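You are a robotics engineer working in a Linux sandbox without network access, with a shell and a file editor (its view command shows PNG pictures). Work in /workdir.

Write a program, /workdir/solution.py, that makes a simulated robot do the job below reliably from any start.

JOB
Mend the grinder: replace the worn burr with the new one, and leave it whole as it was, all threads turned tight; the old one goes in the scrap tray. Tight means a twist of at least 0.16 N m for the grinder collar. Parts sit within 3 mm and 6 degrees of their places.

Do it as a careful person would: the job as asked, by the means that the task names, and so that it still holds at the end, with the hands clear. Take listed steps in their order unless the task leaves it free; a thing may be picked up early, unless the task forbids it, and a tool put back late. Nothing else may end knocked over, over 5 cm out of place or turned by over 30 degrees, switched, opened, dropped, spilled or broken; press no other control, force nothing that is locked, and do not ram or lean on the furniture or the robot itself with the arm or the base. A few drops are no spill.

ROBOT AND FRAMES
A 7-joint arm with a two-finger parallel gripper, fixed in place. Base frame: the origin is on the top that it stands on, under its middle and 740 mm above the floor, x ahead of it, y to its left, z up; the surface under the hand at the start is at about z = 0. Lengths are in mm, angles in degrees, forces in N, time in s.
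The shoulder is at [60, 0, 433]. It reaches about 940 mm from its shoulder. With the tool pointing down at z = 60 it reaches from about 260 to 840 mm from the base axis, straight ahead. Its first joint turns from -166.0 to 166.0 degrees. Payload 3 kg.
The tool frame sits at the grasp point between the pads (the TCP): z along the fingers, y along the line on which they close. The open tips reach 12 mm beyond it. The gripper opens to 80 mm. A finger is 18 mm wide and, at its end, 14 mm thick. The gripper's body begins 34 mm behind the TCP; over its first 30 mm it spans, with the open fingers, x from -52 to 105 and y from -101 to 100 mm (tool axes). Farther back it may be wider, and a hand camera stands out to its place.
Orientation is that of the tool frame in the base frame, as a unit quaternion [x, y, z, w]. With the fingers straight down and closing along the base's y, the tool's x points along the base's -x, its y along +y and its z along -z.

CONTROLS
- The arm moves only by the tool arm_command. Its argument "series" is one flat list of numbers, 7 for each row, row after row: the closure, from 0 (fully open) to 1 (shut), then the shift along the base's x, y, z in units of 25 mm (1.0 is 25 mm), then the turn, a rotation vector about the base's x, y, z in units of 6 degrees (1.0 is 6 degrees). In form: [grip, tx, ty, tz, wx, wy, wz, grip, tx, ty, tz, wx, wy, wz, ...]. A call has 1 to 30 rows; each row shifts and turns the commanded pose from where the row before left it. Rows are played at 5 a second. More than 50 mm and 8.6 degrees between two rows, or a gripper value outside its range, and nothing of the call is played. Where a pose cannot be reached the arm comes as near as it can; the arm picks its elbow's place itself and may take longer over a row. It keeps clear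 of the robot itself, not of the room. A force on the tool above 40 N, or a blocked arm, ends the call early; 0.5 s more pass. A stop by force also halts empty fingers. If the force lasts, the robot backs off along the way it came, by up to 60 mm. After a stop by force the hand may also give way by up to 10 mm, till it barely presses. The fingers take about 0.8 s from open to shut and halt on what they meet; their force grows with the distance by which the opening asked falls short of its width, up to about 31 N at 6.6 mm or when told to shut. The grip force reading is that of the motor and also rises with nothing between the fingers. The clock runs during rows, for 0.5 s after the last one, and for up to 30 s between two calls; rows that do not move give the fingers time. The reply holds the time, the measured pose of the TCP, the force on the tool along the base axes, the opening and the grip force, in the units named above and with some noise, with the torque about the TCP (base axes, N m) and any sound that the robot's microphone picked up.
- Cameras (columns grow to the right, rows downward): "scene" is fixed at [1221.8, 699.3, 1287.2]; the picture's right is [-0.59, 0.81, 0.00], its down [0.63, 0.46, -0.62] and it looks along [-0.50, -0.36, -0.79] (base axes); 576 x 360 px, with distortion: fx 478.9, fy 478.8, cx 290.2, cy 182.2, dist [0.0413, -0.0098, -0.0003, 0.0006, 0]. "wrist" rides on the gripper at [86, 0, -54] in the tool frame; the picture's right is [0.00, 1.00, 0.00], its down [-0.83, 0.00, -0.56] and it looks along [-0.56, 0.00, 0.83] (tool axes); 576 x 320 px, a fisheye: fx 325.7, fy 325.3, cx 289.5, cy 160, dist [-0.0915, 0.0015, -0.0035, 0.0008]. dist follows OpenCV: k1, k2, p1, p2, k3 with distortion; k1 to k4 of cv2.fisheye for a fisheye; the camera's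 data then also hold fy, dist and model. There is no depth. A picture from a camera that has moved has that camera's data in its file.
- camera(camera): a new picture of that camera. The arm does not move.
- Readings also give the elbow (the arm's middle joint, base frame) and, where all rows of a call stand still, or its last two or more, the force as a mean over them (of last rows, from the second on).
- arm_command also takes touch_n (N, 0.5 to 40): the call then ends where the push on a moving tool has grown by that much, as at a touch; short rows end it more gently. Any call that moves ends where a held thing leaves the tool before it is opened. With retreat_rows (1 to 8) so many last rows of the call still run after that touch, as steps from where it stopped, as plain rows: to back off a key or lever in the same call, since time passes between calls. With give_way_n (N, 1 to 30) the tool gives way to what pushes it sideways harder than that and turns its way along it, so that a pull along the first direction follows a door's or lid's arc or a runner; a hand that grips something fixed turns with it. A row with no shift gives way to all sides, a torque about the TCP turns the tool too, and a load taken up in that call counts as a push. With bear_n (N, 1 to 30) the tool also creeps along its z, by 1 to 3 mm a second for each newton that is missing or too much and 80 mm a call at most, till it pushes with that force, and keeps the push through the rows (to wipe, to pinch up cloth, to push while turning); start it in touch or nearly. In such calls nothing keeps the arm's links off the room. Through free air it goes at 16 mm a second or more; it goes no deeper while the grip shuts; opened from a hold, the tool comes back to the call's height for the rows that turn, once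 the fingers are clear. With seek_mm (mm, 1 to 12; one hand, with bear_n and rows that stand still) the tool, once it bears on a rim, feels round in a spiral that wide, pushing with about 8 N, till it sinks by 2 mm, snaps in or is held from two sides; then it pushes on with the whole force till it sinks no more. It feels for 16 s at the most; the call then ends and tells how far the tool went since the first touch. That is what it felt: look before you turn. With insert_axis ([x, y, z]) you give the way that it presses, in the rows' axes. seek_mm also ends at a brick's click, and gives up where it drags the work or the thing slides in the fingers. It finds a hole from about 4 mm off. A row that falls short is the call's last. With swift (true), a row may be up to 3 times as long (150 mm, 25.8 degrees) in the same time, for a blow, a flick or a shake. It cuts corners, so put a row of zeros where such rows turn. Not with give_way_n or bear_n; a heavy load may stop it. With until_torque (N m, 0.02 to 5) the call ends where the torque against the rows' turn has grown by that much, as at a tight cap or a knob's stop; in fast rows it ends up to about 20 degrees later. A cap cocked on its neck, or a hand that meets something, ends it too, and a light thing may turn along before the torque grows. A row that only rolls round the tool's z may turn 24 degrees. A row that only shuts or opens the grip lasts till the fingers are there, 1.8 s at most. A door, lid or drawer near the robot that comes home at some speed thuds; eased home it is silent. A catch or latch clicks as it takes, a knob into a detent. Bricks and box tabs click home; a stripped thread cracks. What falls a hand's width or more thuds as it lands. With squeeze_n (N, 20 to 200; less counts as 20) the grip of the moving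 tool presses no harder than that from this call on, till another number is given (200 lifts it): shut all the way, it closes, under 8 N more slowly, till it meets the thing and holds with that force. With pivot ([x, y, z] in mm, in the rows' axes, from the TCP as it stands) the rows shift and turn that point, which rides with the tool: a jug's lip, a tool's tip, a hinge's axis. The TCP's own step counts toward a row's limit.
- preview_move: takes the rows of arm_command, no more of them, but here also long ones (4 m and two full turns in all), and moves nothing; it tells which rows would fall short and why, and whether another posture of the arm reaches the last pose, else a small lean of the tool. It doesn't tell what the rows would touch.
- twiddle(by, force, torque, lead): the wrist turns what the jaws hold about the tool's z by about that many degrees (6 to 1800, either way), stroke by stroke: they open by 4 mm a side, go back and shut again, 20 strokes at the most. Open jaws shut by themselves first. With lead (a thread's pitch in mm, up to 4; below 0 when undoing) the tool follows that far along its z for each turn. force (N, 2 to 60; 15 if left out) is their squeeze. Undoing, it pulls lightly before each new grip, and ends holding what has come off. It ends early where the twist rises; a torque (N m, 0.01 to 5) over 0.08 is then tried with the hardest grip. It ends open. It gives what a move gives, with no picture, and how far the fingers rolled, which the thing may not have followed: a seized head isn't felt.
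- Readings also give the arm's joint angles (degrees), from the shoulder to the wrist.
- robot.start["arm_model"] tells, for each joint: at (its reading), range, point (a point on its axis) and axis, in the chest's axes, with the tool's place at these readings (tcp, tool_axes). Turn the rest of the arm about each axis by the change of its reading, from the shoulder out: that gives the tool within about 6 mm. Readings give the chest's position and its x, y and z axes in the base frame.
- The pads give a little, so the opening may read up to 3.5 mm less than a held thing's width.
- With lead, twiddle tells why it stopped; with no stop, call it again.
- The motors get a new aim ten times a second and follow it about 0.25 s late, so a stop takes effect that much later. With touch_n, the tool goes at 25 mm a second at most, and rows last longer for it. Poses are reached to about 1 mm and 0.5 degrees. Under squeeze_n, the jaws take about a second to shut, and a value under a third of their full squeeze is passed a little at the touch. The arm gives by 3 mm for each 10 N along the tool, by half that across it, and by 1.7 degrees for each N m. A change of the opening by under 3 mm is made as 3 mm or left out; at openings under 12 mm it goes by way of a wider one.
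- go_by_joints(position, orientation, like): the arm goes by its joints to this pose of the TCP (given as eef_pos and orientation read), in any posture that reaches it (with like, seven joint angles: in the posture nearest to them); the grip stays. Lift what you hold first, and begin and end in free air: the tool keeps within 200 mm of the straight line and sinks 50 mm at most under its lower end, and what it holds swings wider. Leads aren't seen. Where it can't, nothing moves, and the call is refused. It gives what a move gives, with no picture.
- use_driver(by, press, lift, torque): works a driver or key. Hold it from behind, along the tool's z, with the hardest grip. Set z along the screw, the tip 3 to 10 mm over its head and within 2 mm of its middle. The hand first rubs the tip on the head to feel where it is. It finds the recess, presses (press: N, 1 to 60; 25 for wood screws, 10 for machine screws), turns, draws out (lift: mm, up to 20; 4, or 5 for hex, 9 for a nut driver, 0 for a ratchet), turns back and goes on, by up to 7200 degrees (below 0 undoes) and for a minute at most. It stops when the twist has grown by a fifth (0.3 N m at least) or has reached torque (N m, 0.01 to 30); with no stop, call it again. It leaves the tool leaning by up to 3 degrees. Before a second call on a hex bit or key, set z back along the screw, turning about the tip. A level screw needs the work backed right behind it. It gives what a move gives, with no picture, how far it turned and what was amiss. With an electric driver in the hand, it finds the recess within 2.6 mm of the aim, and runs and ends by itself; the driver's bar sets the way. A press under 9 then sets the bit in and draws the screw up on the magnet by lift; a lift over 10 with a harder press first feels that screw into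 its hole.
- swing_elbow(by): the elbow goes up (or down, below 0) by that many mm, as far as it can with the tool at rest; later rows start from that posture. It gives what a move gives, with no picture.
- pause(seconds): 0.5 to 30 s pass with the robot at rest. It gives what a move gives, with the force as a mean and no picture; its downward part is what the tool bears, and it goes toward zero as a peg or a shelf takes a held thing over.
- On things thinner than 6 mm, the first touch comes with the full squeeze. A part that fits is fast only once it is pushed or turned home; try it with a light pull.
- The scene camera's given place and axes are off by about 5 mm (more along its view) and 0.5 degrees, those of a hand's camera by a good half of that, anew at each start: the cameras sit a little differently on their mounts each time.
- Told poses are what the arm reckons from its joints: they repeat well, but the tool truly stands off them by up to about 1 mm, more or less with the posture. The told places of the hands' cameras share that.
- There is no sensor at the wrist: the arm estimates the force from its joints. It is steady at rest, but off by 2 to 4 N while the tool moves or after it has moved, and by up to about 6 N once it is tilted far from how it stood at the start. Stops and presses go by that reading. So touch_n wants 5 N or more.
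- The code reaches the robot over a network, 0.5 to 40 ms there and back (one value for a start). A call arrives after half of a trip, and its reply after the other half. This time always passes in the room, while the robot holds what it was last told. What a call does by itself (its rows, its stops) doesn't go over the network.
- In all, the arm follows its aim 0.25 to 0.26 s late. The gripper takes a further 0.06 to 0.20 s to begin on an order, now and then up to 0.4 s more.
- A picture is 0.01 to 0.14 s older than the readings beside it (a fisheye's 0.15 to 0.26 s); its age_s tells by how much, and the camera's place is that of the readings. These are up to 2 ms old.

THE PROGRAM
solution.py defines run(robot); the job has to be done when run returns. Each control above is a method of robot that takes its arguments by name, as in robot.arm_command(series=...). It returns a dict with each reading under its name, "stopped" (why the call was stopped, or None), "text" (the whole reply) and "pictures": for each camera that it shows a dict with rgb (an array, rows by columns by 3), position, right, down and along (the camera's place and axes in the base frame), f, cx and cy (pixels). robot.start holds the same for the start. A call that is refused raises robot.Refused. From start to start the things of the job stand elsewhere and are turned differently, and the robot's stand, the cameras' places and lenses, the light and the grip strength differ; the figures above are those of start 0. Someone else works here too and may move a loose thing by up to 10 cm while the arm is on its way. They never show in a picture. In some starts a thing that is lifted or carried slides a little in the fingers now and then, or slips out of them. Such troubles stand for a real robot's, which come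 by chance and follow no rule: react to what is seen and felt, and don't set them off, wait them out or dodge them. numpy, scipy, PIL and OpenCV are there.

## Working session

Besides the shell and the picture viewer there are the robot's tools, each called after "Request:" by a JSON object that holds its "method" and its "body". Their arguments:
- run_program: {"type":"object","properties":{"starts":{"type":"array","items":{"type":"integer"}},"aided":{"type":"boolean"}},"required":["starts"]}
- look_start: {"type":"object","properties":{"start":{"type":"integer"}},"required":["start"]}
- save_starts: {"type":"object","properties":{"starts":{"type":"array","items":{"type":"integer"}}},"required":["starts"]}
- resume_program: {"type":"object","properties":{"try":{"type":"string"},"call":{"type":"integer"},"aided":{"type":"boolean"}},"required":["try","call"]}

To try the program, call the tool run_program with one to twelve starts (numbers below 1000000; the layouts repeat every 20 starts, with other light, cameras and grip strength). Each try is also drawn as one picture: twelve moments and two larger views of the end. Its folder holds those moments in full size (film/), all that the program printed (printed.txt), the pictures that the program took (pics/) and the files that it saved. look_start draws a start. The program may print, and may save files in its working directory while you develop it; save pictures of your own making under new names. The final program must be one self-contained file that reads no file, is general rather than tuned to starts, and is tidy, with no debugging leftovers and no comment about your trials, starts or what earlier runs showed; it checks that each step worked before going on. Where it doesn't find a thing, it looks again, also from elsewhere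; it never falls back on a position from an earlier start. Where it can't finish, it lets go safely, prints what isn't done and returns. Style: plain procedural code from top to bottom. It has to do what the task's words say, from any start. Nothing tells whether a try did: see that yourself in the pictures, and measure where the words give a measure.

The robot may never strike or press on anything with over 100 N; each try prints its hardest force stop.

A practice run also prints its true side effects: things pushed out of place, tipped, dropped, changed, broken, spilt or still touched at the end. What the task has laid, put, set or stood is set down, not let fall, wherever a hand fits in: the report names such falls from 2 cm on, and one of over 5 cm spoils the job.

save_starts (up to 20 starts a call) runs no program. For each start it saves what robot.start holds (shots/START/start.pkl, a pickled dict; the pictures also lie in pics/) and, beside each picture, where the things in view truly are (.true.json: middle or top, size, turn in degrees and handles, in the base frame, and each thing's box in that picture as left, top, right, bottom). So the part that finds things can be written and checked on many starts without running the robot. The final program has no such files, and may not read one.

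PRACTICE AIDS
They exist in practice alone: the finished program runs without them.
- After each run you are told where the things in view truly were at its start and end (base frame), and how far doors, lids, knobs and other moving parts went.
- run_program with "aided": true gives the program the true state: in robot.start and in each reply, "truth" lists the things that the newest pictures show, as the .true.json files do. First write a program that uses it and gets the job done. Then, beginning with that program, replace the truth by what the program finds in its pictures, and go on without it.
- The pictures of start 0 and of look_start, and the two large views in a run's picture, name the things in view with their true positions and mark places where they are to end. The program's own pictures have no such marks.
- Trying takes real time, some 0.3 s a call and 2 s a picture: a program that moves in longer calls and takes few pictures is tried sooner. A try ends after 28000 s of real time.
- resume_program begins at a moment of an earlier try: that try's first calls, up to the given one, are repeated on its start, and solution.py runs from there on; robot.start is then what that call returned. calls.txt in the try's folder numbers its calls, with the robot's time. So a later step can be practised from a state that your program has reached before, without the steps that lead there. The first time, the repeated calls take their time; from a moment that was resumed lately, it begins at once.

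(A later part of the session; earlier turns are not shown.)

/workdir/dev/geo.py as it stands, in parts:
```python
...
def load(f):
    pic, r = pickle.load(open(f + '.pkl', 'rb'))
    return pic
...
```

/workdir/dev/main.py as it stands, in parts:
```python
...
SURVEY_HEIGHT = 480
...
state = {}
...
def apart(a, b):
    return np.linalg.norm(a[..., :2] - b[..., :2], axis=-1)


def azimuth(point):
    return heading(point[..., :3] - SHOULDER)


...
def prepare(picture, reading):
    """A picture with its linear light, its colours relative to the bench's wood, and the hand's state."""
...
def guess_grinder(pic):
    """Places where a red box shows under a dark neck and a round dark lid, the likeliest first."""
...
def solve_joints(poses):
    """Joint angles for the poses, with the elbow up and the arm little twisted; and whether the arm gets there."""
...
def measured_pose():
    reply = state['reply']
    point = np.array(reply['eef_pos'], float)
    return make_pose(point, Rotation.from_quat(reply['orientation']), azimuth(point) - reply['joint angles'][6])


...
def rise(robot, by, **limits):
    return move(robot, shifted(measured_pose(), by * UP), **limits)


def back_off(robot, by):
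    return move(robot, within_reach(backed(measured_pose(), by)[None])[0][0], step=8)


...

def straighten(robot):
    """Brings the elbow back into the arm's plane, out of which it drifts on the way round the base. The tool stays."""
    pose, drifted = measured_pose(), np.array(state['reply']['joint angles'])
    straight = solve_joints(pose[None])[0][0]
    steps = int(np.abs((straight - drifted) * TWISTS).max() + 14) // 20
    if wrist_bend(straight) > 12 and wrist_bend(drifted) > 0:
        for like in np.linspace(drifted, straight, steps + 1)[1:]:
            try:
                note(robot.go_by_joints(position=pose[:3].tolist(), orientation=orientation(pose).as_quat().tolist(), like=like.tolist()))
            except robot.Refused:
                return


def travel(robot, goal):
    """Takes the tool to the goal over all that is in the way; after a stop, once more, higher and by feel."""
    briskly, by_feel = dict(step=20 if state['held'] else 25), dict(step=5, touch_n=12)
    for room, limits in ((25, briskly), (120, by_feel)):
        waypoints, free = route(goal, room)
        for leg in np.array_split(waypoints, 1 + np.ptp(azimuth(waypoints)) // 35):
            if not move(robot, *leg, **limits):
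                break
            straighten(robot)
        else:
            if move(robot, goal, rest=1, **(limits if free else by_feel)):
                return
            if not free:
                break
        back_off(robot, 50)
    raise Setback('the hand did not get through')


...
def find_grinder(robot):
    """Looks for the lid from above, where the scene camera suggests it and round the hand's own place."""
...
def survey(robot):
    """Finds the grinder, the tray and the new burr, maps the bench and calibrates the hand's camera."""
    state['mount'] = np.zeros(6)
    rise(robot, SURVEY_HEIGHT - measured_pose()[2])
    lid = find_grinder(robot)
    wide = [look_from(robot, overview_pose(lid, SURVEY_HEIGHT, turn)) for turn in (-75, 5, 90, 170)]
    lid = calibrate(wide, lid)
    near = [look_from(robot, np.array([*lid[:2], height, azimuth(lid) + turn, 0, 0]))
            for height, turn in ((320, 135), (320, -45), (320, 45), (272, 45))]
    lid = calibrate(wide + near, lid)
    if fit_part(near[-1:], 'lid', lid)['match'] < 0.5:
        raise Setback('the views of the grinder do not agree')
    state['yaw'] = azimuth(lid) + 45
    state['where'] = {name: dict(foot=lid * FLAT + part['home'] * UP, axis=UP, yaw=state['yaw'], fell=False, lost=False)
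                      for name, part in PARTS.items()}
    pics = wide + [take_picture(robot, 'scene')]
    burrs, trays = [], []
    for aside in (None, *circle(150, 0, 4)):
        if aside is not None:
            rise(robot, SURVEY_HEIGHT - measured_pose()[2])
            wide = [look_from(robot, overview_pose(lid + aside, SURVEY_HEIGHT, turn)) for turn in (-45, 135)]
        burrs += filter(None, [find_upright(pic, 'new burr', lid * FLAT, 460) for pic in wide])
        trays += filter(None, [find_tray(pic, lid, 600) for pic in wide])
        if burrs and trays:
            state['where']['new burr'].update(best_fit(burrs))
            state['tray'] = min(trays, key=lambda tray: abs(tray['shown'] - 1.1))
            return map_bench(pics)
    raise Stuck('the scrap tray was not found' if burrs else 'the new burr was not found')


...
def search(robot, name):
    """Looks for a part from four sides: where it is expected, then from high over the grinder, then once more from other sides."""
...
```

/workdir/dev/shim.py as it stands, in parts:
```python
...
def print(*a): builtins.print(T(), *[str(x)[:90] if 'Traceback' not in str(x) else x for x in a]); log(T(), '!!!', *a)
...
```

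View /workdir/runs/056_start183/film.png

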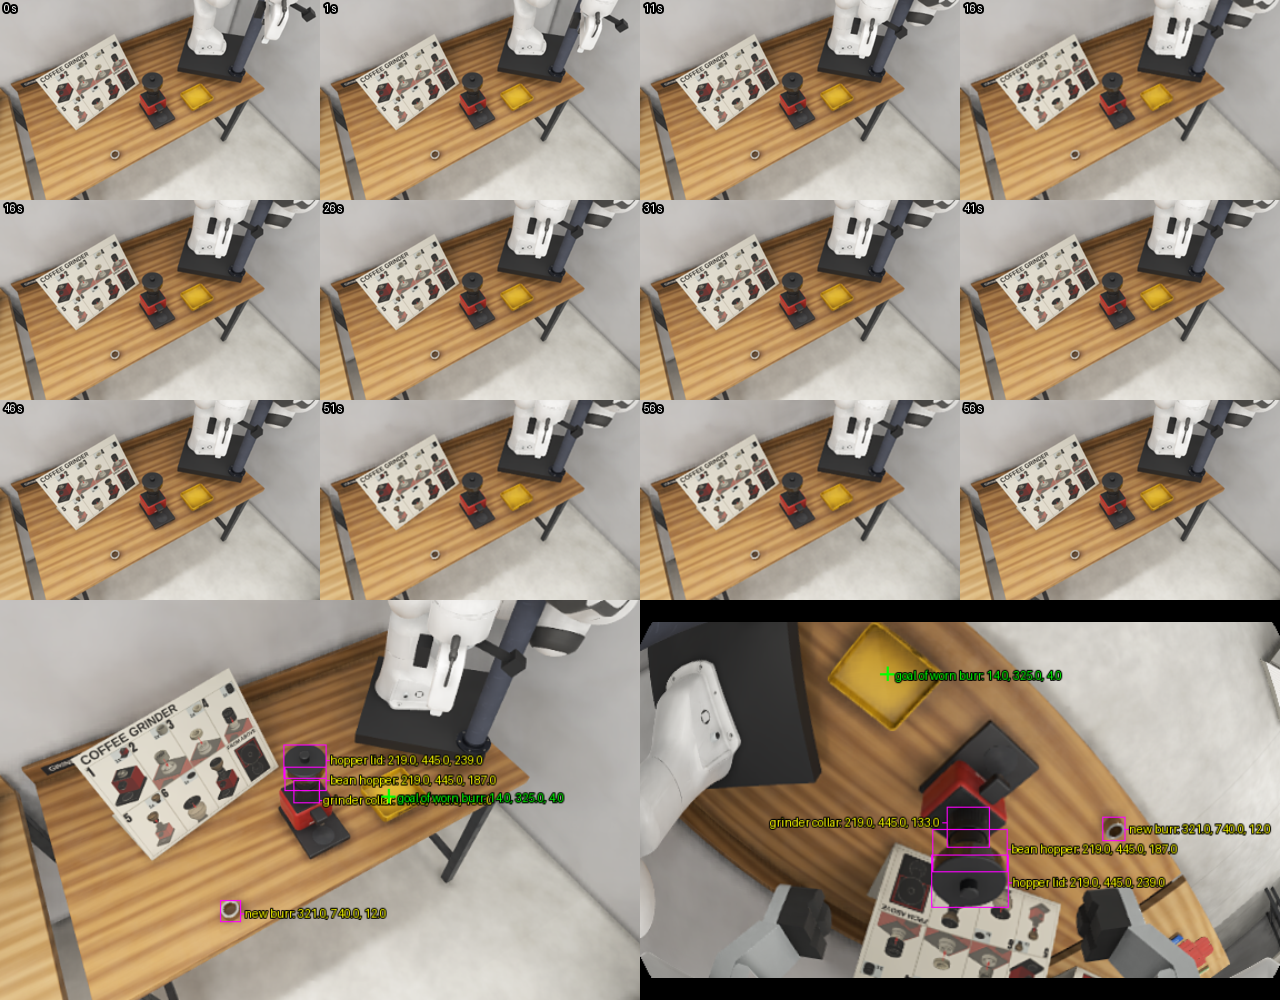

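```bash
cd /workdir/dev; cat shim.py; cat main.py shim.py > ../solution.py; ls -d ../runs/*start{3,23,43,63,83,103,123,143,163} 2>/dev/null; grep -v straighten ../runs/052_start163/log.txt | head -30 | cut -c1-220 | sed 's/  */ /g'
```

```text
# ======== development logging ========
import pickle, time, traceback, functools
np.set_printoptions(precision=1, suppress=True, linewidth=200)
LOG = dict(pics=[], truth={}, calls=0)
NAMES = {'lid': 'hopper lid', 'hopper': 'bean hopper', 'collar': 'grinder collar', 'ring': 'pressure ring', 'worn burr': 'worn burr', 'new burr': 'new burr'}
USUAL = ('time','eef_pos','orientation','contact_force','ft_torque','opening','finger_force','joint angles','elbow','chest position','chest axes',"joints allow a turn about the tool's z of",'mean force','hardest press of base, trunk or arm so far','stops so far')
import builtins
LINES = []
def log(*a): LINES.append(' '.join(str(x) for x in a))
def print(*a): builtins.print(T(), *[str(x)[:90] if 'Traceback' not in str(x) else x for x in a]); log(T(), '!!!', *a)
def T(): return '[%d %.0fs]' % (LOG['calls'], state['reply']['time'])
def true_of(name):
    t = LOG['truth'].get(NAMES.get(name))
    return '' if not t else 'TRUE %s z%s tilt %s' % (t['centre'][:2], t['foot_top_z'], t['tilt'])
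class Spy:
    def __init__(self, robot): self.robot = robot; self.start = robot.start; self.Refused = robot.Refused
    def __getattr__(self, key):
        def call(**kw):
            before = state['reply']['joint angles']
            try: r = getattr(self.robot, key)(**kw)
            except self.Refused as e:
                log('   ', T(), key, 'REFUSED', e); raise
            if key == 'go_by_joints' and max(abs(before[2]), abs(before[4]), abs(r['joint angles'][2])) > 22: log('   ', T(), 'straighten', np.round(before), np.round(r['joint angles']))
            LOG['calls'] += 1
            if key == 'camera': LOG['truth'] = {t['name']: t for t in r.get('truth', []) if 'centre' in t}
            elif key != 'preview_move':
                extra = [l[:150] for l in r['text'].split('\n') if l.split(':')[0] not in USUAL and l.strip()]
                extra = [l for l in extra if 'changed by as much as was asked' not in l]
                if extra: log('   ', T(), key, r['eef_pos'], 'op', r['opening'], 'F', r['contact_force'], extra)
            return r
        return call
def wrap(name, after):
    inner = globals()[name]
    def outer(*a, **k):
        r = inner(*a, **k); after(r, *a, **k); return r
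    globals()[name] = outer
def fmt(f): return 'None' if not f else '%s lean %s m %.2f' % (f['foot'], np.degrees(f['axis'][:2]), f.get('match', -1))
def _pic(pic, robot, camera='wrist'):
    LOG['pics'].append(({k: v for k, v in pic.items() if k not in ('light', 'tint')}, {k: v for k, v in state['reply'].items() if k not in ('pictures', 'truth', 'text')},
                        dict(call=LOG['calls'], truth=LOG['truth'], held=state['held'], in_hand=state.get('in_hand'), where={k: dict(v) for k, v in state.get('where', {}).items()})))
wrap('take_picture', _pic)
wrap('recognise', lambda r, pic, name, half: log(T(), 'pic', len(LOG['pics']) - 1, 'see', name, fmt(r), true_of(name)))
wrap('survey', lambda r, robot: log(T(), 'survey mount', state['mount'], 'G', grinder_centre(), 'tray', state['tray']['middle'], 'burr', fmt(state['where']['new burr']), state['reply']['joint angles']))
wrap('close_on', lambda r, robot, name: log(T(), 'grip', name, measured_pose(), 'err', 'op', state['reply']['opening'], 'j', np.round(state['reply']['joint angles'])))
_check = check_grip
def check_grip(robot):
    before = state['in_hand'].copy(); _check(robot)
    log(T(), 'pic', len(LOG['pics']) - 1, 'held', state['held'], state['in_hand'][0], np.degrees(state['in_hand'][1][:2]), 'change', state['in_hand'][0] - before[0], 'at', held_place()[0], true_of(state['held']))
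_move = move
def move(robot, *w, **k):
    r = _move(robot, *w, **k)
    if k.get('touch_n') == 6: log(T(), '   down', r, measured_pose()[:3] - w[-1][:3] - ((w[0][2] - w[-1][2]) / 2 - 5) * UP, 'F', state['reply']['contact_force'], w[-1], np.round(state['reply']['joint angles']))
    elif not r: log(T(), '   stop', k, measured_pose() - w[-1])
    return r
wrap('feels_tight', lambda r, robot: log(T(), 'tight', r, state['reply']['ft_torque'], measured_pose()[3] - state['yaw']))
wrap('stand_up', lambda r, robot: log(T(), 'stood up', state['chosen'], np.round(state['reply']['joint angles'])))
wrap('find_tray', lambda r, pic, near, half: half == 300 and log(T(), 'tray', r and (r['middle'], r['shown'])))
_run = run
def run(robot):
    t = time.time()
    try:
        _run(Spy(robot))
    except Exception:
        print(traceback.format_exc())
    print('real %.0f s, cpu %.0f' % (time.time() - t, time.process_time()))
    open('log.txt', 'w').write('\n'.join(LINES) + '\n')
    pickle.dump((LOG['pics'], {k: v for k, v in state.items() if k != 'reply'}), open('log.pkl', 'wb'))
wrap('search', lambda r, robot, name: log(T(), 'pic', len(LOG['pics']) - 1, 'search', name, fmt(r), 'tilt %.0f' % lean(r['axis']), true_of(name)))
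../runs/017_start3
../runs/019_start3
../runs/021_start3
../runs/026_start3
../runs/028_start3
../runs/030_start43
../runs/032_start83
../runs/033_start3
../runs/038_start123
../runs/039_start143
../runs/052_start163
[36 42s] survey mount [ 2.9 0.1 -3.8 0.1 -0.1 -0.1] G [218.6 445.5 0. ] tray [ 12.1 326. 4. ] burr [321.2 741.2 0. ] lean [0. 0.] m 0.94 [59.6, 2.6, 10.7, 142.2, -0.9, 35.4, -44.1]
[40 49s] pic 11 see lid [218.6 445.6 224. ] lean [0. 0.] m 0.91 
[44 56s] grip lid [218.4 446.3 249.8 115.6 0.2 0.1] err op 20.8 j [ 71. 6. -1. 142. 0. 32. -45.]
[50 67s] pic 12 held lid [ 0.1 -0. 25.8] [ 0.2 -0. ] change [-0.5 -0. 0. ] at [388.6 635.6 37.5] 
[52 73s] down False [-0.1 0.4 -0. ] F [-0.9, -0.4, -1.1] [388.8 635.5 11.8 2.7 0.2 -0. ] [63. 67. -0. 74. 0. 39. 60.]
[57 78s] pic 13 see lid [387.7 636.3 0. ] lean [0. 0.] m 0.86 
[61 85s] pic 14 see hopper [218.4 446.5 143. ] lean [0. 0.] m 0.83 
[66 92s] grip hopper [177.6 427.2 223.4 115.3 0. -0.2] err op 3.1 j [ 67. 6. 7. 148. -2. 26. -39.]
[74 106s] pic 15 held hopper [ -0.2 -43.7 80.4] [-0.4 -0.7] change [-0.2 1.1 -0.2] at [388.1 155.7 38.8] 
[76 113s] down False [ 0.3 -0.2 0.3] F [-1.4, 0.3, 0.1] [344. 158.3 65.8 85.3 -0.4 -0.7] [ 28. 27. 1. 163. 1. -10. -57.]
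[81 118s] pic 16 see hopper [389.1 155.1 0. ] lean [0. 0.] m 0.79 
[87 128s] pic 17 see collar [218.5 445.7 109. ] lean [0. 0.] m 0.72 
[91 134s] grip collar [218.4 445.6 147.5 115.6 0.1 0.2] err op 57.6 j [ 70. 22. 0. 141. -0. 18. -45.]
[97 147s] stop {'step': 1.5, 'touch_n': 8} [ 0.1 0. -8. -0.1 -0.1 -0. ]
[103 163s] stop {'step': 1.5, 'touch_n': 8} [ 0. 0. -8. -0.1 -0. 0. ]
[109 178s] stop {'step': 1.5, 'touch_n': 8} [ 0. 0. -8. 0.1 0.1 0. ]
[115 193s] stop {'step': 1.5, 'touch_n': 8} [ 0. 0. -8. 0. 0. 0.]
[121 208s] stop {'step': 1.5, 'touch_n': 8} [ 0. 0. -8. -0.1 -0.1 -0. ]
[127 222s] stop {'step': 1.5, 'touch_n': 8} [ 0. 0. -8. 0. 0. 0.]
[140 247s] pic 18 held collar [ 0.9 0.2 35.8] [-0.2 0. ] change [0.6 0.2 0. ] at [249.3 616.5 37.9] 
[142 253s] down False [-0.2 0.5 0.3] F [0.1, 0.1, -1.5] [247.9 615.1 21.8 223. -0.2 0. ] [ 70. 55. 3. 98. -5. 28. -146.]
[148 258s] pic 19 see collar [247.9 616. 0. ] lean [0. 0.] m 0.87 
[152 264s] pic 20 see ring [218.7 445.8 124. ] lean [0. 0.] m 0.81 
[156 271s] grip ring [217.9 445.6 139.8 115.6 0.2 0. ] err op 43.9 j [ 69. 23. 1. 141. -2. 16. -44.]
[161 280s] pic 21 held ring [ 0.2 -0. 15.8] [0.2 0. ] change [ 0.1 -0. 0. ] at [229. 295.2 38.1] 
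[163 286s] down False [ 0. 0.6 -0.4] F [-0.2, 1.6, -1.2] [228.6 295.7 1.8 90.3 0.2 0. ] [ 62. 42. -2. 153. -6. -15. -24.]
[168 291s] pic 22 see ring [228.7 296.1 0. ] lean [0. 0.] m 0.78 
[172 297s] pic 23 see worn burr [218.5 445.9 105. ] lean [0. 0.] m 0.64 
[176 304s] grip worn burr [218.4 446.2 133.3 115.4 0.4 0.2] err op 40.8 j [ 70. 24. 0. 140. -1. 16. -44.]
[182 313s] tray (array([ 12.7, 322.4, 4. ]), np.float64(1.0047872638515782))
```

Request:
{"method": "run_program", "body": {"starts": [183]}}

```text
start 183: the program ran to its end; ended at 55 s after 71 calls; force stops 0; side effects: none; picture: runs/057_start183/film.png
truly, at the start (base frame, mm): new burr middle [321.0, 740.0, 12.0], turned 119.0 degrees; bean hopper middle [219.0, 445.0, 187.0], turned -135.0 degrees; hopper lid middle [219.0, 445.0, 239.0], turned -135.0 degrees; grinder collar middle [219.0, 445.0, 133.0], turned -135.0 degrees; scrap tray top [14.0, 325.0, 4.0], turned -135.0 degrees
truly, at the end (base frame, mm): new burr middle [321.0, 740.0, 12.0], turned 119.0 degrees; bean hopper middle [219.0, 445.0, 187.0], turned -135.0 degrees; hopper lid middle [219.0, 445.0, 239.0], turned -135.0 degrees; grinder collar middle [219.0, 445.0, 133.0], turned -135.0 degrees; scrap tray top [14.0, 325.0, 4.0], turned -135.0 degrees
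[6 9s] the hand did not get through; trying again
[13 14s] the hand did not get through; trying again
[20 19s] the hand did not get through; trying again
[27 24s] the hand did not get through; trying again
[34 29s] the hand did not get through; trying again
[41 34s] the hand did not get through; trying again
[48 38s] the hand did not get through; trying again
[55 44s] the hand did not get through; trying again
[62 48s] the hand did not get through; trying again
[69 53s] the hand did not get through; trying again
[70 54s] Giving up: the hand did not get through. Not done: put the lid aside, put the hopper aside, unscrew the collar, put the ring aside, scrap the
[71 55s] real 33 s, cpu 3
```

```bash
cd /workdir/dev; head -24 ../runs/057_start183/log.txt | cut -c1-420 | sed 's/  */ /g'; python3 - <<'E'
import pickle, numpy as np
pics, st = pickle.load(open('/workdir/runs/057_start183/log.pkl','rb'))
for p,r,x in pics[:4]: print(r['eef_pos'], r['orientation'], r['joint angles'])
print(st['arm'])
E
```

```text
 [3 1s] arm_command [-69.2, 425.8, 480.1] op 79.9 F [-1.0, -0.2, -0.5] ["out of reach, approached as far as the arm can: row 6 (row 6: the arm would meet the robot's body; short by 23.0 mm and 0.0 degrees)"]
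[3 4s] stop {'step': 25} [-67.8 -21. 0.3 0.7 0. 0.1]
 [5 6s] arm_command [-38.1, 437.2, 523.4] op 79.9 F [-0.4, -0.3, 0.4] ["out of reach, approached as far as the arm can: row 9 (row 9: the arm would meet the robot's body; short by 5.0 mm and 0.0 degrees)"]
[5 8s] stop {'step': 5, 'touch_n': 12} [-208.2 -15.2 43.4 1.9 0. 0. ]
 [6 8s] arm_command [-38.1, 437.1, 523.4] op 79.9 F [-0.4, -0.4, 0.4] ["out of reach, approached as far as the arm can: row 1 (row 1: the arm would meet the robot's body; short by 7.0 mm and 0.0 degrees)"]
[6 9s] stop {'step': 8} [ 0. -0.1 -50. 0. 0. 0. ]
[6 9s] !!! the hand did not get through; trying again
 [7 9s] arm_command [-38.1, 437.1, 523.4] op 79.9 F [-0.4, -0.3, 0.4] ["out of reach, approached as far as the arm can: row 1 (row 1: the arm would meet the robot's body; short by 8.0 mm and 0.0 degrees)"]
[7 10s] stop {'step': 8} [ 0. 0. -30. 0. 0. 0.]
 [10 10s] arm_command [-25.3, 440.1, 479.6] op 79.9 F [-1.7, 0.5, 0.4] ["out of reach, approached as far as the arm can: row 2 (row 2: the arm would meet the robot's body; short by 10.0 mm and 0.0 degrees)"]
[10 12s] stop {'step': 25} [-195.4 -12.3 -0.4 1.9 0. 0. ]
 [11 12s] arm_command [-25.4, 439.9, 482.5] op 79.9 F [-1.1, 0.9, -0.3] ["out of reach, approached as far as the arm can: row 1 (row 1: the arm would meet the robot's body; short by 4.0 mm and 0.0 degrees)"]
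[11 12s] stop {'step': 8} [ -0.1 -0.2 -47.1 0. 0. 0. ]
 [12 12s] arm_command [-25.5, 439.9, 482.4] op 79.9 F [-1.1, 0.9, -0.3] ["out of reach, approached as far as the arm can: row 2 (row 2: the arm would meet the robot's body; short by 5.0 mm and 0.0 degrees)"]
[12 13s] stop {'step': 5, 'touch_n': 12} [-195.6 -12.5 2.4 1.9 0. 0. ]
 [13 13s] arm_command [-25.5, 439.9, 482.4] op 79.9 F [-1.1, 0.9, -0.3] ["out of reach, approached as far as the arm can: row 1 (row 1: the arm would meet the robot's body; short by 7.0 mm and 0.0 degrees)"]
[13 14s] stop {'step': 8} [ 0. 0. -50. 0. 0. 0.]
[13 14s] !!! the hand did not get through; trying again
 [14 14s] arm_command [-25.5, 439.9, 482.5] op 79.9 F [-1.1, 0.9, -0.3] ["out of reach, approached as far as the arm can: row 1 (row 1: the arm would meet the robot's body; short by 8.0 mm and 0.0 degrees)"]
[14 15s] stop {'step': 8} [ 0. 0. -29.9 0. 0. 0. ]
 [17 15s] arm_command [-25.4, 440.0, 480.4] op 79.9 F [-1.0, 0.9, 0.3] ["out of reach, approached as far as the arm can: row 2 (row 2: the arm would meet the robot's body; short by 24.0 mm and 0.0 degrees)"]
[17 16s] stop {'step': 25} [-195.5 -12.4 0.4 1.9 0. 0. ]
 [18 16s] arm_command [-25.3, 440.1, 482.3] op 79.9 F [-1.0, 0.9, -0.3] ["out of reach, approached as far as the arm can: row 1 (row 1: the arm would meet the robot's body; short by 4.0 mm and 0.0 degrees)"]
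[18 17s] stop {'step': 8} [ 0.1 0.1 -48.1 0. 0. 0. ]
[-153.8, 380.5, 479.6] [0.0, 1.0, -0.001, 0.0] [45.5, -48.4, 58.0, 130.8, 39.8, 82.3, 85.9]
[-38.3, 437.0, 479.9] [0.013, 1.0, 0.0, 0.0] [-3.1, -92.0, 54.4, 124.3, 69.8, 120.1, 49.3]
[-25.5, 440.1, 480.4] [0.013, 1.0, 0.0, 0.0] [-5.5, -92.9, 53.9, 124.1, 70.4, 121.1, 47.3]
[-25.5, 440.0, 480.1] [0.013, 1.0, 0.0, 0.0] [-5.5, -92.9, 53.9, 124.1, 70.4, 121.0, 47.3]
{'at': [45.19, -48.07, 55.22, 126.42, 37.7, 86.85, 86.64], 'range': [[-164.0, 164.0], [-99.0, 99.0], [-164.0, 164.0], [6.0, 174.0], [-164.0, 164.0], [-33.0, 179.0], [-209.0, 119.0]], 'point': [[60.0, 0.0, 0.0], [60.0, 0.0, 0.0], [-105.7, -166.8, 211.2], [-131.6, -96.7, 246.2], [-159.3, 292.6, 290.2], [-159.3, 292.6, 290.2], [-154.1, 380.4, 183.1]], 'axis': [[0.0, 0.0, 1.0], [-0.7095, 0.7047, 0.0], [-0.5243, -0.5278, 0.6682], [-0.7915, 0.0126, -0.6111], [0.0585, 0.9968, -0.0552], [-0.9983, 0.0585, -0.0007], [0.0007, -0.0004, -1.0]], 'slides': [False, False, False, False, False, False, False], 'tcp': [-154.1, 380.4, 83.1], 'tool_axes': [[-1.0, -0.0001, -0.0007], [-0.0001, 1.0, -0.0004], [0.0007, -0.0004, -1.0]]}
```

```bash
cd /workdir/dev; head -8 ../runs/052_start163/log.txt | cut -c1-200| sed 's/  */ /g'; cat > t100.py <<'E'
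import pickle, numpy as np, glob, re
np.set_printoptions(precision=0, suppress=True, linewidth=200)
seen={}
for f in sorted(glob.glob('/workdir/runs/*/log.pkl')):
    m=re.search(r'(\d+)_start(\d+)/',f)
    if not m or int(m[1])<36: continue
    s=int(m[2])
    if s in seen: continue
    try: pics, st = pickle.load(open(f,'rb'))
    except Exception as e: continue
    if 'arm' not in st: continue
    seen[s]=(np.array(st['arm']['at']), np.array(st['arm']['tcp'])+[0,0,433], st['where']['seat']['foot'] if 'where' in st else None, st['arm'])
for f in glob.glob('/workdir/shots/*/start.pkl'):
    s=int(f.split('/')[-2]); d=pickle.load(open(f,'rb'))
    if s not in seen: seen[s]=(np.array(d['arm_model']['at']), np.array(d['eef_pos']), None, d['arm_model'])
pickle.dump(seen,open('starts_seen.pkl','wb'))
for s in sorted(seen,key=lambda s:(s%20,s)):
    a=seen[s]
    if abs(a[0][2])>12 or abs(a[0][4])>12: print(s%20,s,*a[:3])
print(len(seen))
E
python3 t100.py
```

```text
[36 42s] survey mount [ 2.9 0.1 -3.8 0.1 -0.1 -0.1] G [218.6 445.5 0. ] tray [ 12.1 326. 4. ] burr [321.2 741.2 0. ] lean [0. 0.] m 0.94 [59.6, 2.6, 10.7, 142.2, -0.9, 35.4, -44.1]
[40 49s] pic 11 see lid [218.6 445.6 224. ] lean [0. 0.] m 0.91 
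[44 56s] grip lid [218.4 446.3 249.8 115.6 0.2 0.1] err op 20.8 j [ 71. 6. -1. 142. 0. 32. -45.]
[50 67s] pic 12 held lid [ 0.1 -0. 25.8] [ 0.2 -0. ] change [-0.5 -0. 0. ] at [388.6 635.6 37.5] 
[52 73s] down False [-0.1 0.4 -0. ] F [-0.9, -0.4, -1.1] [388.8 635.5 11.8 2.7 0.2 -0. ] [63. 67. -0. 74. 0. 39. 60.]
[57 78s] pic 13 see lid [387.7 636.3 0. ] lean [0. 0.] m 0.86 
 [58 83s] straighten [ 49. -6. 26. 147. 4. 38. -44.] [ 68. -5. 7. 147. 1. 38. -42.]
[61 85s] pic 14 see hopper [218.4 446.5 143. ] lean [0. 0.] m 0.83 
1 1 [ 46. -45. -18. 147. -13.  77.  36.] [362. 128. 497.] [276. 404. 105.]
1 121 [  3. -11.  22. 130.   5.  60.  22.] [496. 214. 431.] [276. 402. 105.]
1 141 [ 65. -12.  22. 131.   5.  60.  84.] [ 72. 480. 432.] [276. 403. 105.]
2 142 [ 21. -37. -15. 153. -10.  64.  13.] [408.  26. 429.] [ 404. -276.  105.]
3 143 [ 65. -25.  23. 131.  10.  73.  83.] [ 51. 432. 509.] [219. 446. 105.]
3 163 [ 64.  -9.  31. 122.   5.  66.  93.] [  1. 508. 468.] [217. 446. 105.]
3 183 [ 45. -48.  55. 126.  38.  87.  87.] [-154.  380.  516.] None
5 5 [ 50. -16.  45. 127.  12.  65.  88.] [ -8. 485. 457.] None
5 125 [ 73. -34.  14. 147.   8.  66.  81.] [ 72. 369. 450.] [276. 401. 105.]
6 6 [ 59. -25.  37. 140.  17.  61.  85.] [ -5. 427. 425.] [312. 368. 105.]
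7 7 [ 60. -33.  34. 141.  19.  68.  82.] [ -3. 396. 459.] [311. 368. 105.]
9 9 [  3. -24. -43. 139. -19.  60. -28.] [ 384. -297.  416.] None
9 129 [-29. -28. -16. 136.  -8.  72. -40.] [ 337. -298.  500.] [ 446. -220.  105.]
10 10 [ 23. -34. -13. 152.  -8.  62.  16.] [414.  57. 422.] None
10 150 [-17. -36. -13. 143.  -8.  73. -25.] [ 365. -198.  494.] [429.  89. 105.]
12 172 [ 10. -43. -15. 151. -11.  72.   3.] [386. -41. 467.] [479.  89. 105.]
15 15 [  4. -43. -19. 151. -14.  71.  -5.] [ 377. -101.  462.] None
15 175 [-25. -22. -13. 131.  -5.  71. -36.] [ 394. -283.  502.] [ 402. -276.  105.]
16 156 [ 67. -21. -23. 137.  -9.  63.  49.] [388. 292. 444.] [275. 403. 105.]
17 17 [ 56. -23.  35. 128.  14.  72.  85.] [ 10. 452. 503.] None
17 137 [ 80. -10.  32. 132.   6.  57. 108.] [-134.  449.  407.] [220. 446. 105.]
17 157 [ 65. -26.  34. 133.  15.  69.  91.] [-44. 426. 479.] [219. 447. 105.]
19 159 [ 52. -17.  44. 122.  12.  71.  91.] [-31. 484. 493.] [274. 402. 105.]
81
```

```bash
cd /workdir/dev; python3 - <<'E'
s=open('main.py').read()
a="""            if not free:
                break
        back_off(robot, 50)
"""
assert s.count(a)==1
s=s.replace(a,a+"        straighten(robot)\n")
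a="""    rise(robot, SURVEY_HEIGHT - measured_pose()[2])
    lid = find_grinder(robot)
"""
assert s.count(a)==1
s=s.replace(a,"""    rise(robot, SURVEY_HEIGHT - measured_pose()[2])
    straighten(robot)
    lid = find_grinder(robot)
""")
open('main.py','w').write(s)
E
diff main.py main_v52.py
```

```text
818d817
<         straighten(robot)
883d881
<     straighten(robot)
```

Request:
{"method": "save_starts", "body": {"starts": [2003,2023,2043,2063,2083,2103,2123,2017,2037,2057,2077,2097,2117,2137,2019,2039,2005,2025,2007,2027]}}

```text
shots/2003: start.pkl, pics/000_scene.true.json, pics/000_wrist.true.json
shots/2023: start.pkl, pics/000_scene.true.json, pics/000_wrist.true.json
shots/2043: start.pkl, pics/000_scene.true.json, pics/000_wrist.true.json
shots/2063: start.pkl, pics/000_scene.true.json, pics/000_wrist.true.json
shots/2083: start.pkl, pics/000_scene.true.json, pics/000_wrist.true.json
shots/2103: start.pkl, pics/000_scene.true.json, pics/000_wrist.true.json
shots/2123: start.pkl, pics/000_scene.true.json, pics/000_wrist.true.json
shots/2017: start.pkl, pics/000_scene.true.json, pics/000_wrist.true.json
shots/2037: start.pkl, pics/000_scene.true.json, pics/000_wrist.true.json
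shots/2057: start.pkl, pics/000_scene.true.json, pics/000_wrist.true.json
shots/2077: start.pkl, pics/000_scene.true.json, pics/000_wrist.true.json
shots/2097: start.pkl, pics/000_scene.true.json, pics/000_wrist.true.json
shots/2117: start.pkl, pics/000_scene.true.json, pics/000_wrist.true.json
shots/2137: start.pkl, pics/000_scene.true.json, pics/000_wrist.true.json
shots/2019: start.pkl, pics/000_scene.true.json, pics/000_wrist.true.json
shots/2039: start.pkl, pics/000_scene.true.json, pics/000_wrist.true.json
shots/2005: start.pkl, pics/000_scene.true.json, pics/000_wrist.true.json
shots/2025: start.pkl, pics/000_scene.true.json, pics/000_wrist.true.json
shots/2007: start.pkl, pics/000_scene.true.json, pics/000_wrist.true.json
shots/2027: start.pkl, pics/000_scene.true.json, pics/000_wrist.true.json
```

Request:
{"method": "save_starts", "body": {"starts": [2002,2022,2042,2062,2009,2029,2049,2069,2015,2035,2055,2075,2000,2020,2040,2008,2028,2010,2030,2012]}}

```text
shots/2002: start.pkl, pics/000_scene.true.json, pics/000_wrist.true.json
shots/2022: start.pkl, pics/000_scene.true.json, pics/000_wrist.true.json
shots/2042: start.pkl, pics/000_scene.true.json, pics/000_wrist.true.json
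shots/2062: start.pkl, pics/000_scene.true.json, pics/000_wrist.true.json
shots/2009: start.pkl, pics/000_scene.true.json, pics/000_wrist.true.json
shots/2029: start.pkl, pics/000_scene.true.json, pics/000_wrist.true.json
shots/2049: start.pkl, pics/000_scene.true.json, pics/000_wrist.true.json
shots/2069: start.pkl, pics/000_scene.true.json, pics/000_wrist.true.json
shots/2015: start.pkl, pics/000_scene.true.json, pics/000_wrist.true.json
shots/2035: start.pkl, pics/000_scene.true.json, pics/000_wrist.true.json
shots/2055: start.pkl, pics/000_scene.true.json, pics/000_wrist.true.json
shots/2075: start.pkl, pics/000_scene.true.json, pics/000_wrist.true.json
shots/2000: start.pkl, pics/000_scene.true.json, pics/000_wrist.true.json
shots/2020: start.pkl, pics/000_scene.true.json, pics/000_wrist.true.json
shots/2040: start.pkl, pics/000_scene.true.json, pics/000_wrist.true.json
shots/2008: start.pkl, pics/000_scene.true.json, pics/000_wrist.true.json
shots/2028: start.pkl, pics/000_scene.true.json, pics/000_wrist.true.json
shots/2010: start.pkl, pics/000_scene.true.json, pics/000_wrist.true.json
shots/2030: start.pkl, pics/000_scene.true.json, pics/000_wrist.true.json
shots/2012: start.pkl, pics/000_scene.true.json, pics/000_wrist.true.json
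```

```bash
cd /workdir/dev; cat > t101.py <<'E'
import pickle, numpy as np, glob, json, sys
import main as M
np.set_printoptions(precision=0, suppress=True, linewidth=200)
lo=int(sys.argv[1])
for f in sorted(glob.glob('/workdir/shots/*/start.pkl'),key=lambda f:(int(f.split('/')[-2])%20,f)):
    s=int(f.split('/')[-2])
    if s<lo: continue
    d=pickle.load(open(f,'rb'))
    M.state.clear(); M.state.update(reply=d, arm=d['arm_model'], wood={}, held=None, closure=0, mount=np.zeros(6))
    pose=M.measured_pose(); pose[2]=480
    j,ok=M.solve_joints(pose[None])
    t=json.load(open(f.replace('start.pkl','pics/000_scene.true.json')))
    t=t if isinstance(t,list) else t.get('things',t)
    lid=[x for x in t if x['name']=='hopper lid']
    g=M.guess_grinder(M.prepare(d['pictures']['scene'],d))
    c=np.array(lid[0]['centre']) if lid else None
    print(s%20,s,np.array(d['joint angles']),pose[:4],'az %.0f'%M.azimuth(pose),'->',j[0],ok[0],'guess err',[int(M.apart(x,c)) for x in g] if lid else ('hidden',g))
E
python3 t101.py 2000 | sed 's/  */ /g; s/\. / /g'
```

```text
0 2000 [-15 -25 -1 138 -0 67 -15.] [ 458 -111 480 0.] az -16 -> [-16 -26 -0 137 0 68 -16.] True guess err [14]
0 2020 [ 67 -22 3 130 1 72 69.] [208 409 480 0.] az 70 -> [ 70 -22 0 134 -0 68 70.] True guess err [20]
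0 2040 [ 24 -22 2 144 1 58 25.] [436 183 480 0.] az 26 -> [ 26 -25 0 137 -0 68 26.] True guess err [10]
2 2002 [-78 -9 -0 118 0 71 -78.] [ 163 -497 480 0.] az -78 -> [-78 -9 0 121 -0 67 -78.] True guess err [25, 1144, 884]
2 2022 [-15 -29 -0 143 -0 65 -15.] [ 439 -101 480 0.] az -15 -> [-15 -29 0 141 -0 69 -15.] True guess err [13]
2 2042 [-13 -11 -1 124 -0 67 -13.] [ 542 -116 480 0.] az -14 -> [-14 -11 0 124 -0 67 -14.] True guess err [13]
2 2062 [-12 -19 -0 129 0 70 -12.] [502 -90 480 0.] az -12 -> [-12 -19 0 131 -0 67 -12.] True guess err [19]
3 2003 [ 22 -37 2 144 1 73 23.] [383 148 480 0.] az 25 -> [ 25 -37 -0 146 0 71 25.] True guess err [5]
3 2023 [ 74 -14 35 125 8 66 104.] [-115 460 480 0.] az 111 -> [111 -11 -0 124 0 67 111.] True guess err [5]
3 2043 [ 66 -14 34 126 9 65 96.] [-49 477 480 0.] az 103 -> [103 -12 -0 125 0 67 103.] True guess err [12]
3 2063 [ 47 -23 2 142 1 61 48.] [335 315 480 0.] az 49 -> [ 49 -25 -0 137 0 68 49.] True guess err [15]
3 2083 [ 55 -13 51 127 11 61 100.] [-96 476 480 0.] az 108 -> [108 -10 -0 123 0 67 108.] True guess err [5]
3 2103 [ 30 -22 2 133 1 69 31.] [427 230 480 0.] az 32 -> [ 32 -22 0 134 -0 68 32.] True guess err [19]
3 2123 [ 73 -33 2 146 1 66 74.] [159 358 480 0.] az 75 -> [ 74 -33 -0 144 0 70 74.] True guess err [5, 12]
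5 2005 [ 63 -16 35 127 10 66 93.] [-32 472 480 0.] az 101 -> [101 -14 -0 126 0 67 101.] True guess err [14, 1294]
5 2025 [ 61 -36 32 140 19 72 82.] [ 3 386 480 0.] az 98 -> [ 98 -30 0 141 -0 69 98.] True guess err [6, 1244, 843]
7 2007 [ 73 -5 14 117 1 67 87.] [ 82 531 480 0.] az 88 -> [ 88 -5 -0 117 0 68 87.] True guess err [12]
7 2027 [ 72 -33 2 139 1 74 73.] [165 363 480 0.] az 74 -> [ 74 -32 -0 143 0 69 74.] True guess err [20, 1130]
8 2008 [ 4 -25 2 135 1 69 6.] [477 50 480 0.] az 7 -> [ 7 -24 0 137 -0 68 7.] True guess err [0]
8 2028 [ 56 -13 2 132 1 61 58.] [308 402 480 0.] az 58 -> [ 58 -15 0 128 -0 67 58.] True guess err [10, 902]
9 2009 [-22 -22 -7 137 -3 65 -27.] [ 437 -211 480 -0.] az -29 -> [-29 -22 -0 135 0 68 -29.] True guess err [5]
9 2029 [-18 -18 -6 132 -2 66 -24.] [ 468 -193 480 -0.] az -25 -> [-25 -19 -0 131 0 67 -25.] True guess err [5]
9 2049 [ 17 -34 -2 140 -1 74 16.] [419 96 480 0.] az 15 -> [ 15 -33 0 144 -0 70 15.] True guess err [10]
9 2069 [-12 -25 -34 131 -14 71 -38.] [ 343 -343 480 0.] az -51 -> [-51 -20 0 132 -0 67 -50.] True guess err [10]
10 2010 [ 30 -17 2 125 1 72 32.] [453 248 480 0.] az 32 -> [ 32 -16 -0 129 0 67 32.] True guess err [14]
10 2030 [ 18 -29 2 139 1 70 19.] [432 136 480 0.] az 20 -> [ 20 -29 -0 140 0 69 20.] True guess err [31]
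12 2012 [ 12 -25 1 139 1 66 13.] [461 99 480 0.] az 14 -> [ 14 -26 -0 138 0 68 14.] True guess err [0, 1207]
15 2015 [ 8 -22 1 139 1 62 8.] [480 67 480 0.] az 9 -> [ 9 -23 0 136 -0 68 9.] True guess err [5, 1123, 1294]
15 2035 [ 19 -40 -9 146 -6 74 14.] [401 50 480 0.] az 8 -> [ 8 -39 0 147 -0 71 8.] True guess err [9]
15 2055 [ 10 -39 -12 151 -8 68 3.] [403 -26 480 0.] az -4 -> [ -4 -39 -0 147 0 71 -4.] True guess err [5, 1137]
15 2075 [-28 -28 -10 141 -5 66 -35.] [ 367 -255 480 0.] az -40 -> [-40 -28 0 140 -0 68 -40.] True guess err [14]
17 2017 [ 34 -28 -0 136 -0 72 34.] [395 226 480 0.] az 34 -> [ 34 -27 0 139 -0 68 34.] True guess err [12, 540]
17 2037 [ 36 -11 3 120 1 72 39.] [444 315 480 0.] az 39 -> [ 39 -11 0 123 -0 67 39.] True guess err [5]
17 2057 [ 45 -48 55 126 38 87 87.] [-157 379 480 0.] az 120 -> [120 -21 0 134 -0 67 120.] False guess err [5]
17 2077 [ 62 -22 2 134 1 68 63.] [250 389 480 -0.] az 64 -> [ 64 -22 -0 134 0 67 64.] True guess err [5]
17 2097 [ 70 -21 2 140 1 61 72.] [184 407 480 0.] az 73 -> [ 73 -23 -0 136 0 68 73.] True guess err [5]
17 2117 [ 94 -24 14 131 6 72 106.] [-94 404 480 0.] az 111 -> [111 -22 0 134 -0 68 111.] True guess err [5]
17 2137 [ 59 -25 2 141 1 64 60.] [262 358 480 0.] az 61 -> [ 61 -26 0 138 -0 68 61.] True guess err [19]
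19 2019 [ 6 -16 2 136 1 60 8.] [506 67 480 0.] az 9 -> [ 9 -19 0 131 -0 67 9.] True guess err [13, 852, 1366]
19 2039 [ 26 -16 2 134 0 61 27.] [465 214 480 0.] az 28 -> [ 28 -17 0 130 -0 67 28.] True guess err [13]
```

```bash
cd /workdir/dev; cat main.py shim.py > ../solution.py
```

```text
(no output)
```

Request:
{"method": "run_program", "body": {"starts": [183,2057,2083,2023,2117,2069,2025,2002]}}

```text
start 183: the program ran to its end; ended at 57 s after 101 calls; force stops 0; side effects: none; picture: runs/060_start183/film.png
truly, at the start (base frame, mm): new burr middle [321.0, 740.0, 12.0], turned 119.0 degrees; bean hopper middle [219.0, 445.0, 187.0], turned -135.0 degrees; hopper lid middle [219.0, 445.0, 239.0], turned -135.0 degrees; grinder collar middle [219.0, 445.0, 133.0], turned -135.0 degrees; scrap tray top [14.0, 325.0, 4.0], turned -135.0 degrees
truly, at the end (base frame, mm): new burr middle [321.0, 740.0, 12.0], turned 119.0 degrees; bean hopper middle [219.0, 445.0, 187.0], turned -135.0 degrees; hopper lid middle [219.0, 445.0, 239.0], turned -135.0 degrees; grinder collar middle [219.0, 445.0, 133.0], turned -135.0 degrees; scrap tray top [14.0, 325.0, 4.0], turned -135.0 degrees
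[6 9s] the hand did not get through; trying again
[13 15s] the hand did not get through; trying again
[20 20s] the hand did not get through; trying again
[27 25s] the hand did not get through; trying again
[34 30s] the hand did not get through; trying again
[41 35s] the hand did not get through; trying again
[48 40s] the hand did not get through; trying again
[55 45s] the hand did not get through; trying again
[62 50s] the hand did not get through; trying again
[69 56s] the hand did not get through; trying again
[70 56s] Giving up: the hand did not get through. Not done: put the lid aside, put the hopper aside, unscrew the collar, put the ring aside, scrap the
[71 57s] real 40 s, cpu 5

start 2057: the program ran to its end; ended at 55 s after 101 calls; force stops 0; side effects: none; picture: runs/060_start2057/film.png
truly, at the start (base frame, mm): new burr middle [232.0, 706.0, 12.0], turned 39.0 degrees; bean hopper middle [219.0, 445.0, 187.0], turned -135.0 degrees; hopper lid middle [219.0, 445.0, 239.0], turned -135.0 degrees; grinder collar middle [219.0, 445.0, 133.0], turned -135.0 degrees; scrap tray top [14.0, 325.0, 4.0], turned -135.0 degrees
truly, at the end (base frame, mm): new burr middle [232.0, 706.0, 12.0], turned 39.0 degrees; bean hopper middle [219.0, 445.0, 187.0], turned -135.0 degrees; hopper lid middle [219.0, 445.0, 239.0], turned -135.0 degrees; grinder collar middle [219.0, 445.0, 133.0], turned -135.0 degrees; scrap tray top [14.0, 325.0, 4.0], turned -135.0 degrees
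[6 7s] the hand did not get through; trying again
[13 12s] the hand did not get through; trying again
[20 18s] the hand did not get through; trying again
[27 23s] the hand did not get through; trying again
[34 28s] the hand did not get through; trying again
[41 33s] the hand did not get through; trying again
[48 39s] the hand did not get through; trying again
[55 44s] the hand did not get through; trying again
[62 49s] the hand did not get through; trying again
[69 54s] the hand did not get through; trying again
[70 55s] Giving up: the hand did not get through. Not done: put the lid aside, put the hopper aside, unscrew the collar, put the ring aside, scrap the
[71 55s] real 39 s, cpu 5

start 2083: the program ran to its end; ended at 801 s after 420 calls; force stops 0; side effects: none; picture: runs/060_start2083/film.png
truly, at the start (base frame, mm): new burr middle [321.0, 740.0, 12.0], turned 119.0 degrees; bean hopper middle [219.0, 445.0, 187.0], turned -135.0 degrees; hopper lid middle [219.0, 445.0, 239.0], turned -135.0 degrees; grinder collar middle [219.0, 445.0, 133.0], turned -135.0 degrees; scrap tray top [14.0, 325.0, 4.0], turned -135.0 degrees
truly, at the end (base frame, mm): bean hopper middle [219.0, 445.0, 187.0], turned -133.0 degrees; hopper lid middle [219.0, 446.0, 239.0], turned -135.0 degrees; grinder collar middle [219.0, 445.0, 133.0], turned -173.0 degrees; worn burr middle [10.0, 326.0, 16.0], turned 28.0 degrees; scrap tray top [14.0, 325.0, 4.0], turned -135.0 degrees; grinder body middle [200.0, 465.0, 64.0], turned -135.0 degrees
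[419 797s] The grinder is mended.
[420 800s] real 751 s, cpu 72

start 2023: the program ran to its end; ended at 673 s after 366 calls; force stops 0; side effects: none; picture: runs/060_start2023/film.png
truly, at the start (base frame, mm): new burr middle [321.0, 740.0, 12.0], turned 119.0 degrees; bean hopper middle [219.0, 445.0, 187.0], turned -135.0 degrees; hopper lid middle [219.0, 445.0, 239.0], turned -135.0 degrees; grinder collar middle [219.0, 445.0, 133.0], turned -135.0 degrees; scrap tray top [14.0, 325.0, 4.0], turned -135.0 degrees
truly, at the end (base frame, mm): bean hopper middle [219.0, 445.0, 187.0], turned -135.0 degrees; hopper lid middle [219.0, 446.0, 239.0], turned -135.0 degrees; grinder collar middle [219.0, 445.0, 133.0], turned -176.0 degrees; worn burr middle [11.0, 327.0, 16.0], turned 27.0 degrees; scrap tray top [14.0, 325.0, 4.0], turned -135.0 degrees; grinder body middle [200.0, 465.0, 64.0], turned -135.0 degrees
[365 669s] The grinder is mended.
[366 673s] real 633 s, cpu 28

start 2117: the program ran to its end; ended at 854 s after 430 calls; force stops 0; side effects: none; picture: runs/060_start2117/film.png
truly, at the start (base frame, mm): new burr middle [232.0, 706.0, 12.0], turned 39.0 degrees; bean hopper middle [219.0, 445.0, 187.0], turned -135.0 degrees; hopper lid middle [219.0, 445.0, 239.0], turned -135.0 degrees; grinder collar middle [219.0, 445.0, 133.0], turned -135.0 degrees; scrap tray top [14.0, 325.0, 4.0], turned -135.0 degrees
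truly, at the end (base frame, mm): bean hopper middle [219.0, 445.0, 187.0], turned -135.0 degrees; hopper lid middle [220.0, 446.0, 239.0], turned -110.0 degrees; grinder collar middle [219.0, 446.0, 133.0], turned -176.0 degrees; worn burr middle [11.0, 326.0, 16.0], turned 27.0 degrees; scrap tray top [14.0, 325.0, 4.0], turned -135.0 degrees; grinder body middle [200.0, 465.0, 64.0], turned -135.0 degrees
[62 86s] the lid slipped out of the fingers; trying again
[93 169s] the lid slipped out of the fingers; trying again
[428 851s] The grinder is mended.
[429 854s] real 801 s, cpu 120

start 2069: the program ran to its end; ended at 839 s after 438 calls; force stops 0; side effects: none; picture: runs/060_start2069/film.png
truly, at the start (base frame, mm): new burr middle [724.0, -279.0, 12.0], turned 70.0 degrees; bean hopper middle [445.0, -219.0, 187.0], turned 135.0 degrees; hopper lid middle [445.0, -219.0, 239.0], turned 135.0 degrees; grinder collar middle [445.0, -219.0, 133.0], turned 135.0 degrees; scrap tray top [325.0, -14.0, 4.0], turned 135.0 degrees
truly, at the end (base frame, mm): bean hopper middle [445.0, -219.0, 187.0], turned 138.0 degrees; hopper lid middle [445.0, -219.0, 239.0], turned 135.0 degrees; grinder collar middle [445.0, -219.0, 133.0], turned 93.0 degrees; worn burr middle [323.0, -12.0, 16.0], turned 147.0 degrees; scrap tray top [325.0, -14.0, 4.0], turned 135.0 degrees; grinder body middle [465.0, -200.0, 64.0], turned 134.0 degrees
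[220 386s] the fingers did not close on the new burr; trying again
[238 416s] the new burr slipped out of the fingers; trying again
[437 836s] The grinder is mended.
[438 839s] real 757 s, cpu 88

start 2025: the program ran to its end; ended at 585 s after 325 calls; force stops 0; side effects: none; picture: runs/060_start2025/film.png
truly, at the start (base frame, mm): new burr middle [253.0, 232.0, 12.0], turned 18.0 degrees; bean hopper middle [276.0, 403.0, 187.0], turned 45.0 degrees; hopper lid middle [276.0, 403.0, 239.0], turned 45.0 degrees; grinder collar middle [276.0, 403.0, 133.0], turned 45.0 degrees; scrap tray top [481.0, 523.0, 4.0], turned 45.0 degrees; leaflet middle [-49.0, 502.0, 133.0], turned 44.0 degrees
truly, at the end (base frame, mm): bean hopper middle [276.0, 402.0, 187.0], turned 50.0 degrees; hopper lid middle [276.0, 404.0, 239.0], turned 49.0 degrees; grinder collar middle [276.0, 403.0, 133.0], turned 4.0 degrees; worn burr middle [481.0, 526.0, 16.0], turned 49.0 degrees; scrap tray top [481.0, 524.0, 4.0], turned 45.0 degrees; grinder body middle [295.0, 383.0, 64.0], turned 45.0 degrees
[324 582s] The grinder is mended.
[325 585s] real 574 s, cpu 25

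start 2002: the program ran to its end; ended at 672 s after 350 calls; force stops 0; side effects: none; picture: runs/060_start2002/film.png
truly, at the start (base frame, mm): new burr middle [181.0, -229.0, 12.0], turned -10.0 degrees; bean hopper middle [403.0, -276.0, 187.0], turned -45.0 degrees; hopper lid middle [403.0, -276.0, 239.0], turned -45.0 degrees; grinder collar middle [403.0, -276.0, 133.0], turned -45.0 degrees; scrap tray top [523.0, -481.0, 4.0], turned -45.0 degrees
truly, at the end (base frame, mm): bean hopper middle [402.0, -276.0, 187.0], turned -44.0 degrees; hopper lid middle [404.0, -276.0, 239.0], turned -45.0 degrees; grinder collar middle [403.0, -276.0, 133.0], turned -86.0 degrees; worn burr middle [526.0, -481.0, 16.0], turned -31.0 degrees; scrap tray top [524.0, -481.0, 4.0], turned -45.0 degrees; grinder body middle [383.0, -295.0, 64.0], turned -45.0 degrees
[170 306s] the worn burr slipped out of the fingers; trying again
[349 669s] The grinder is mended.
[350 672s] real 632 s, cpu 41
```

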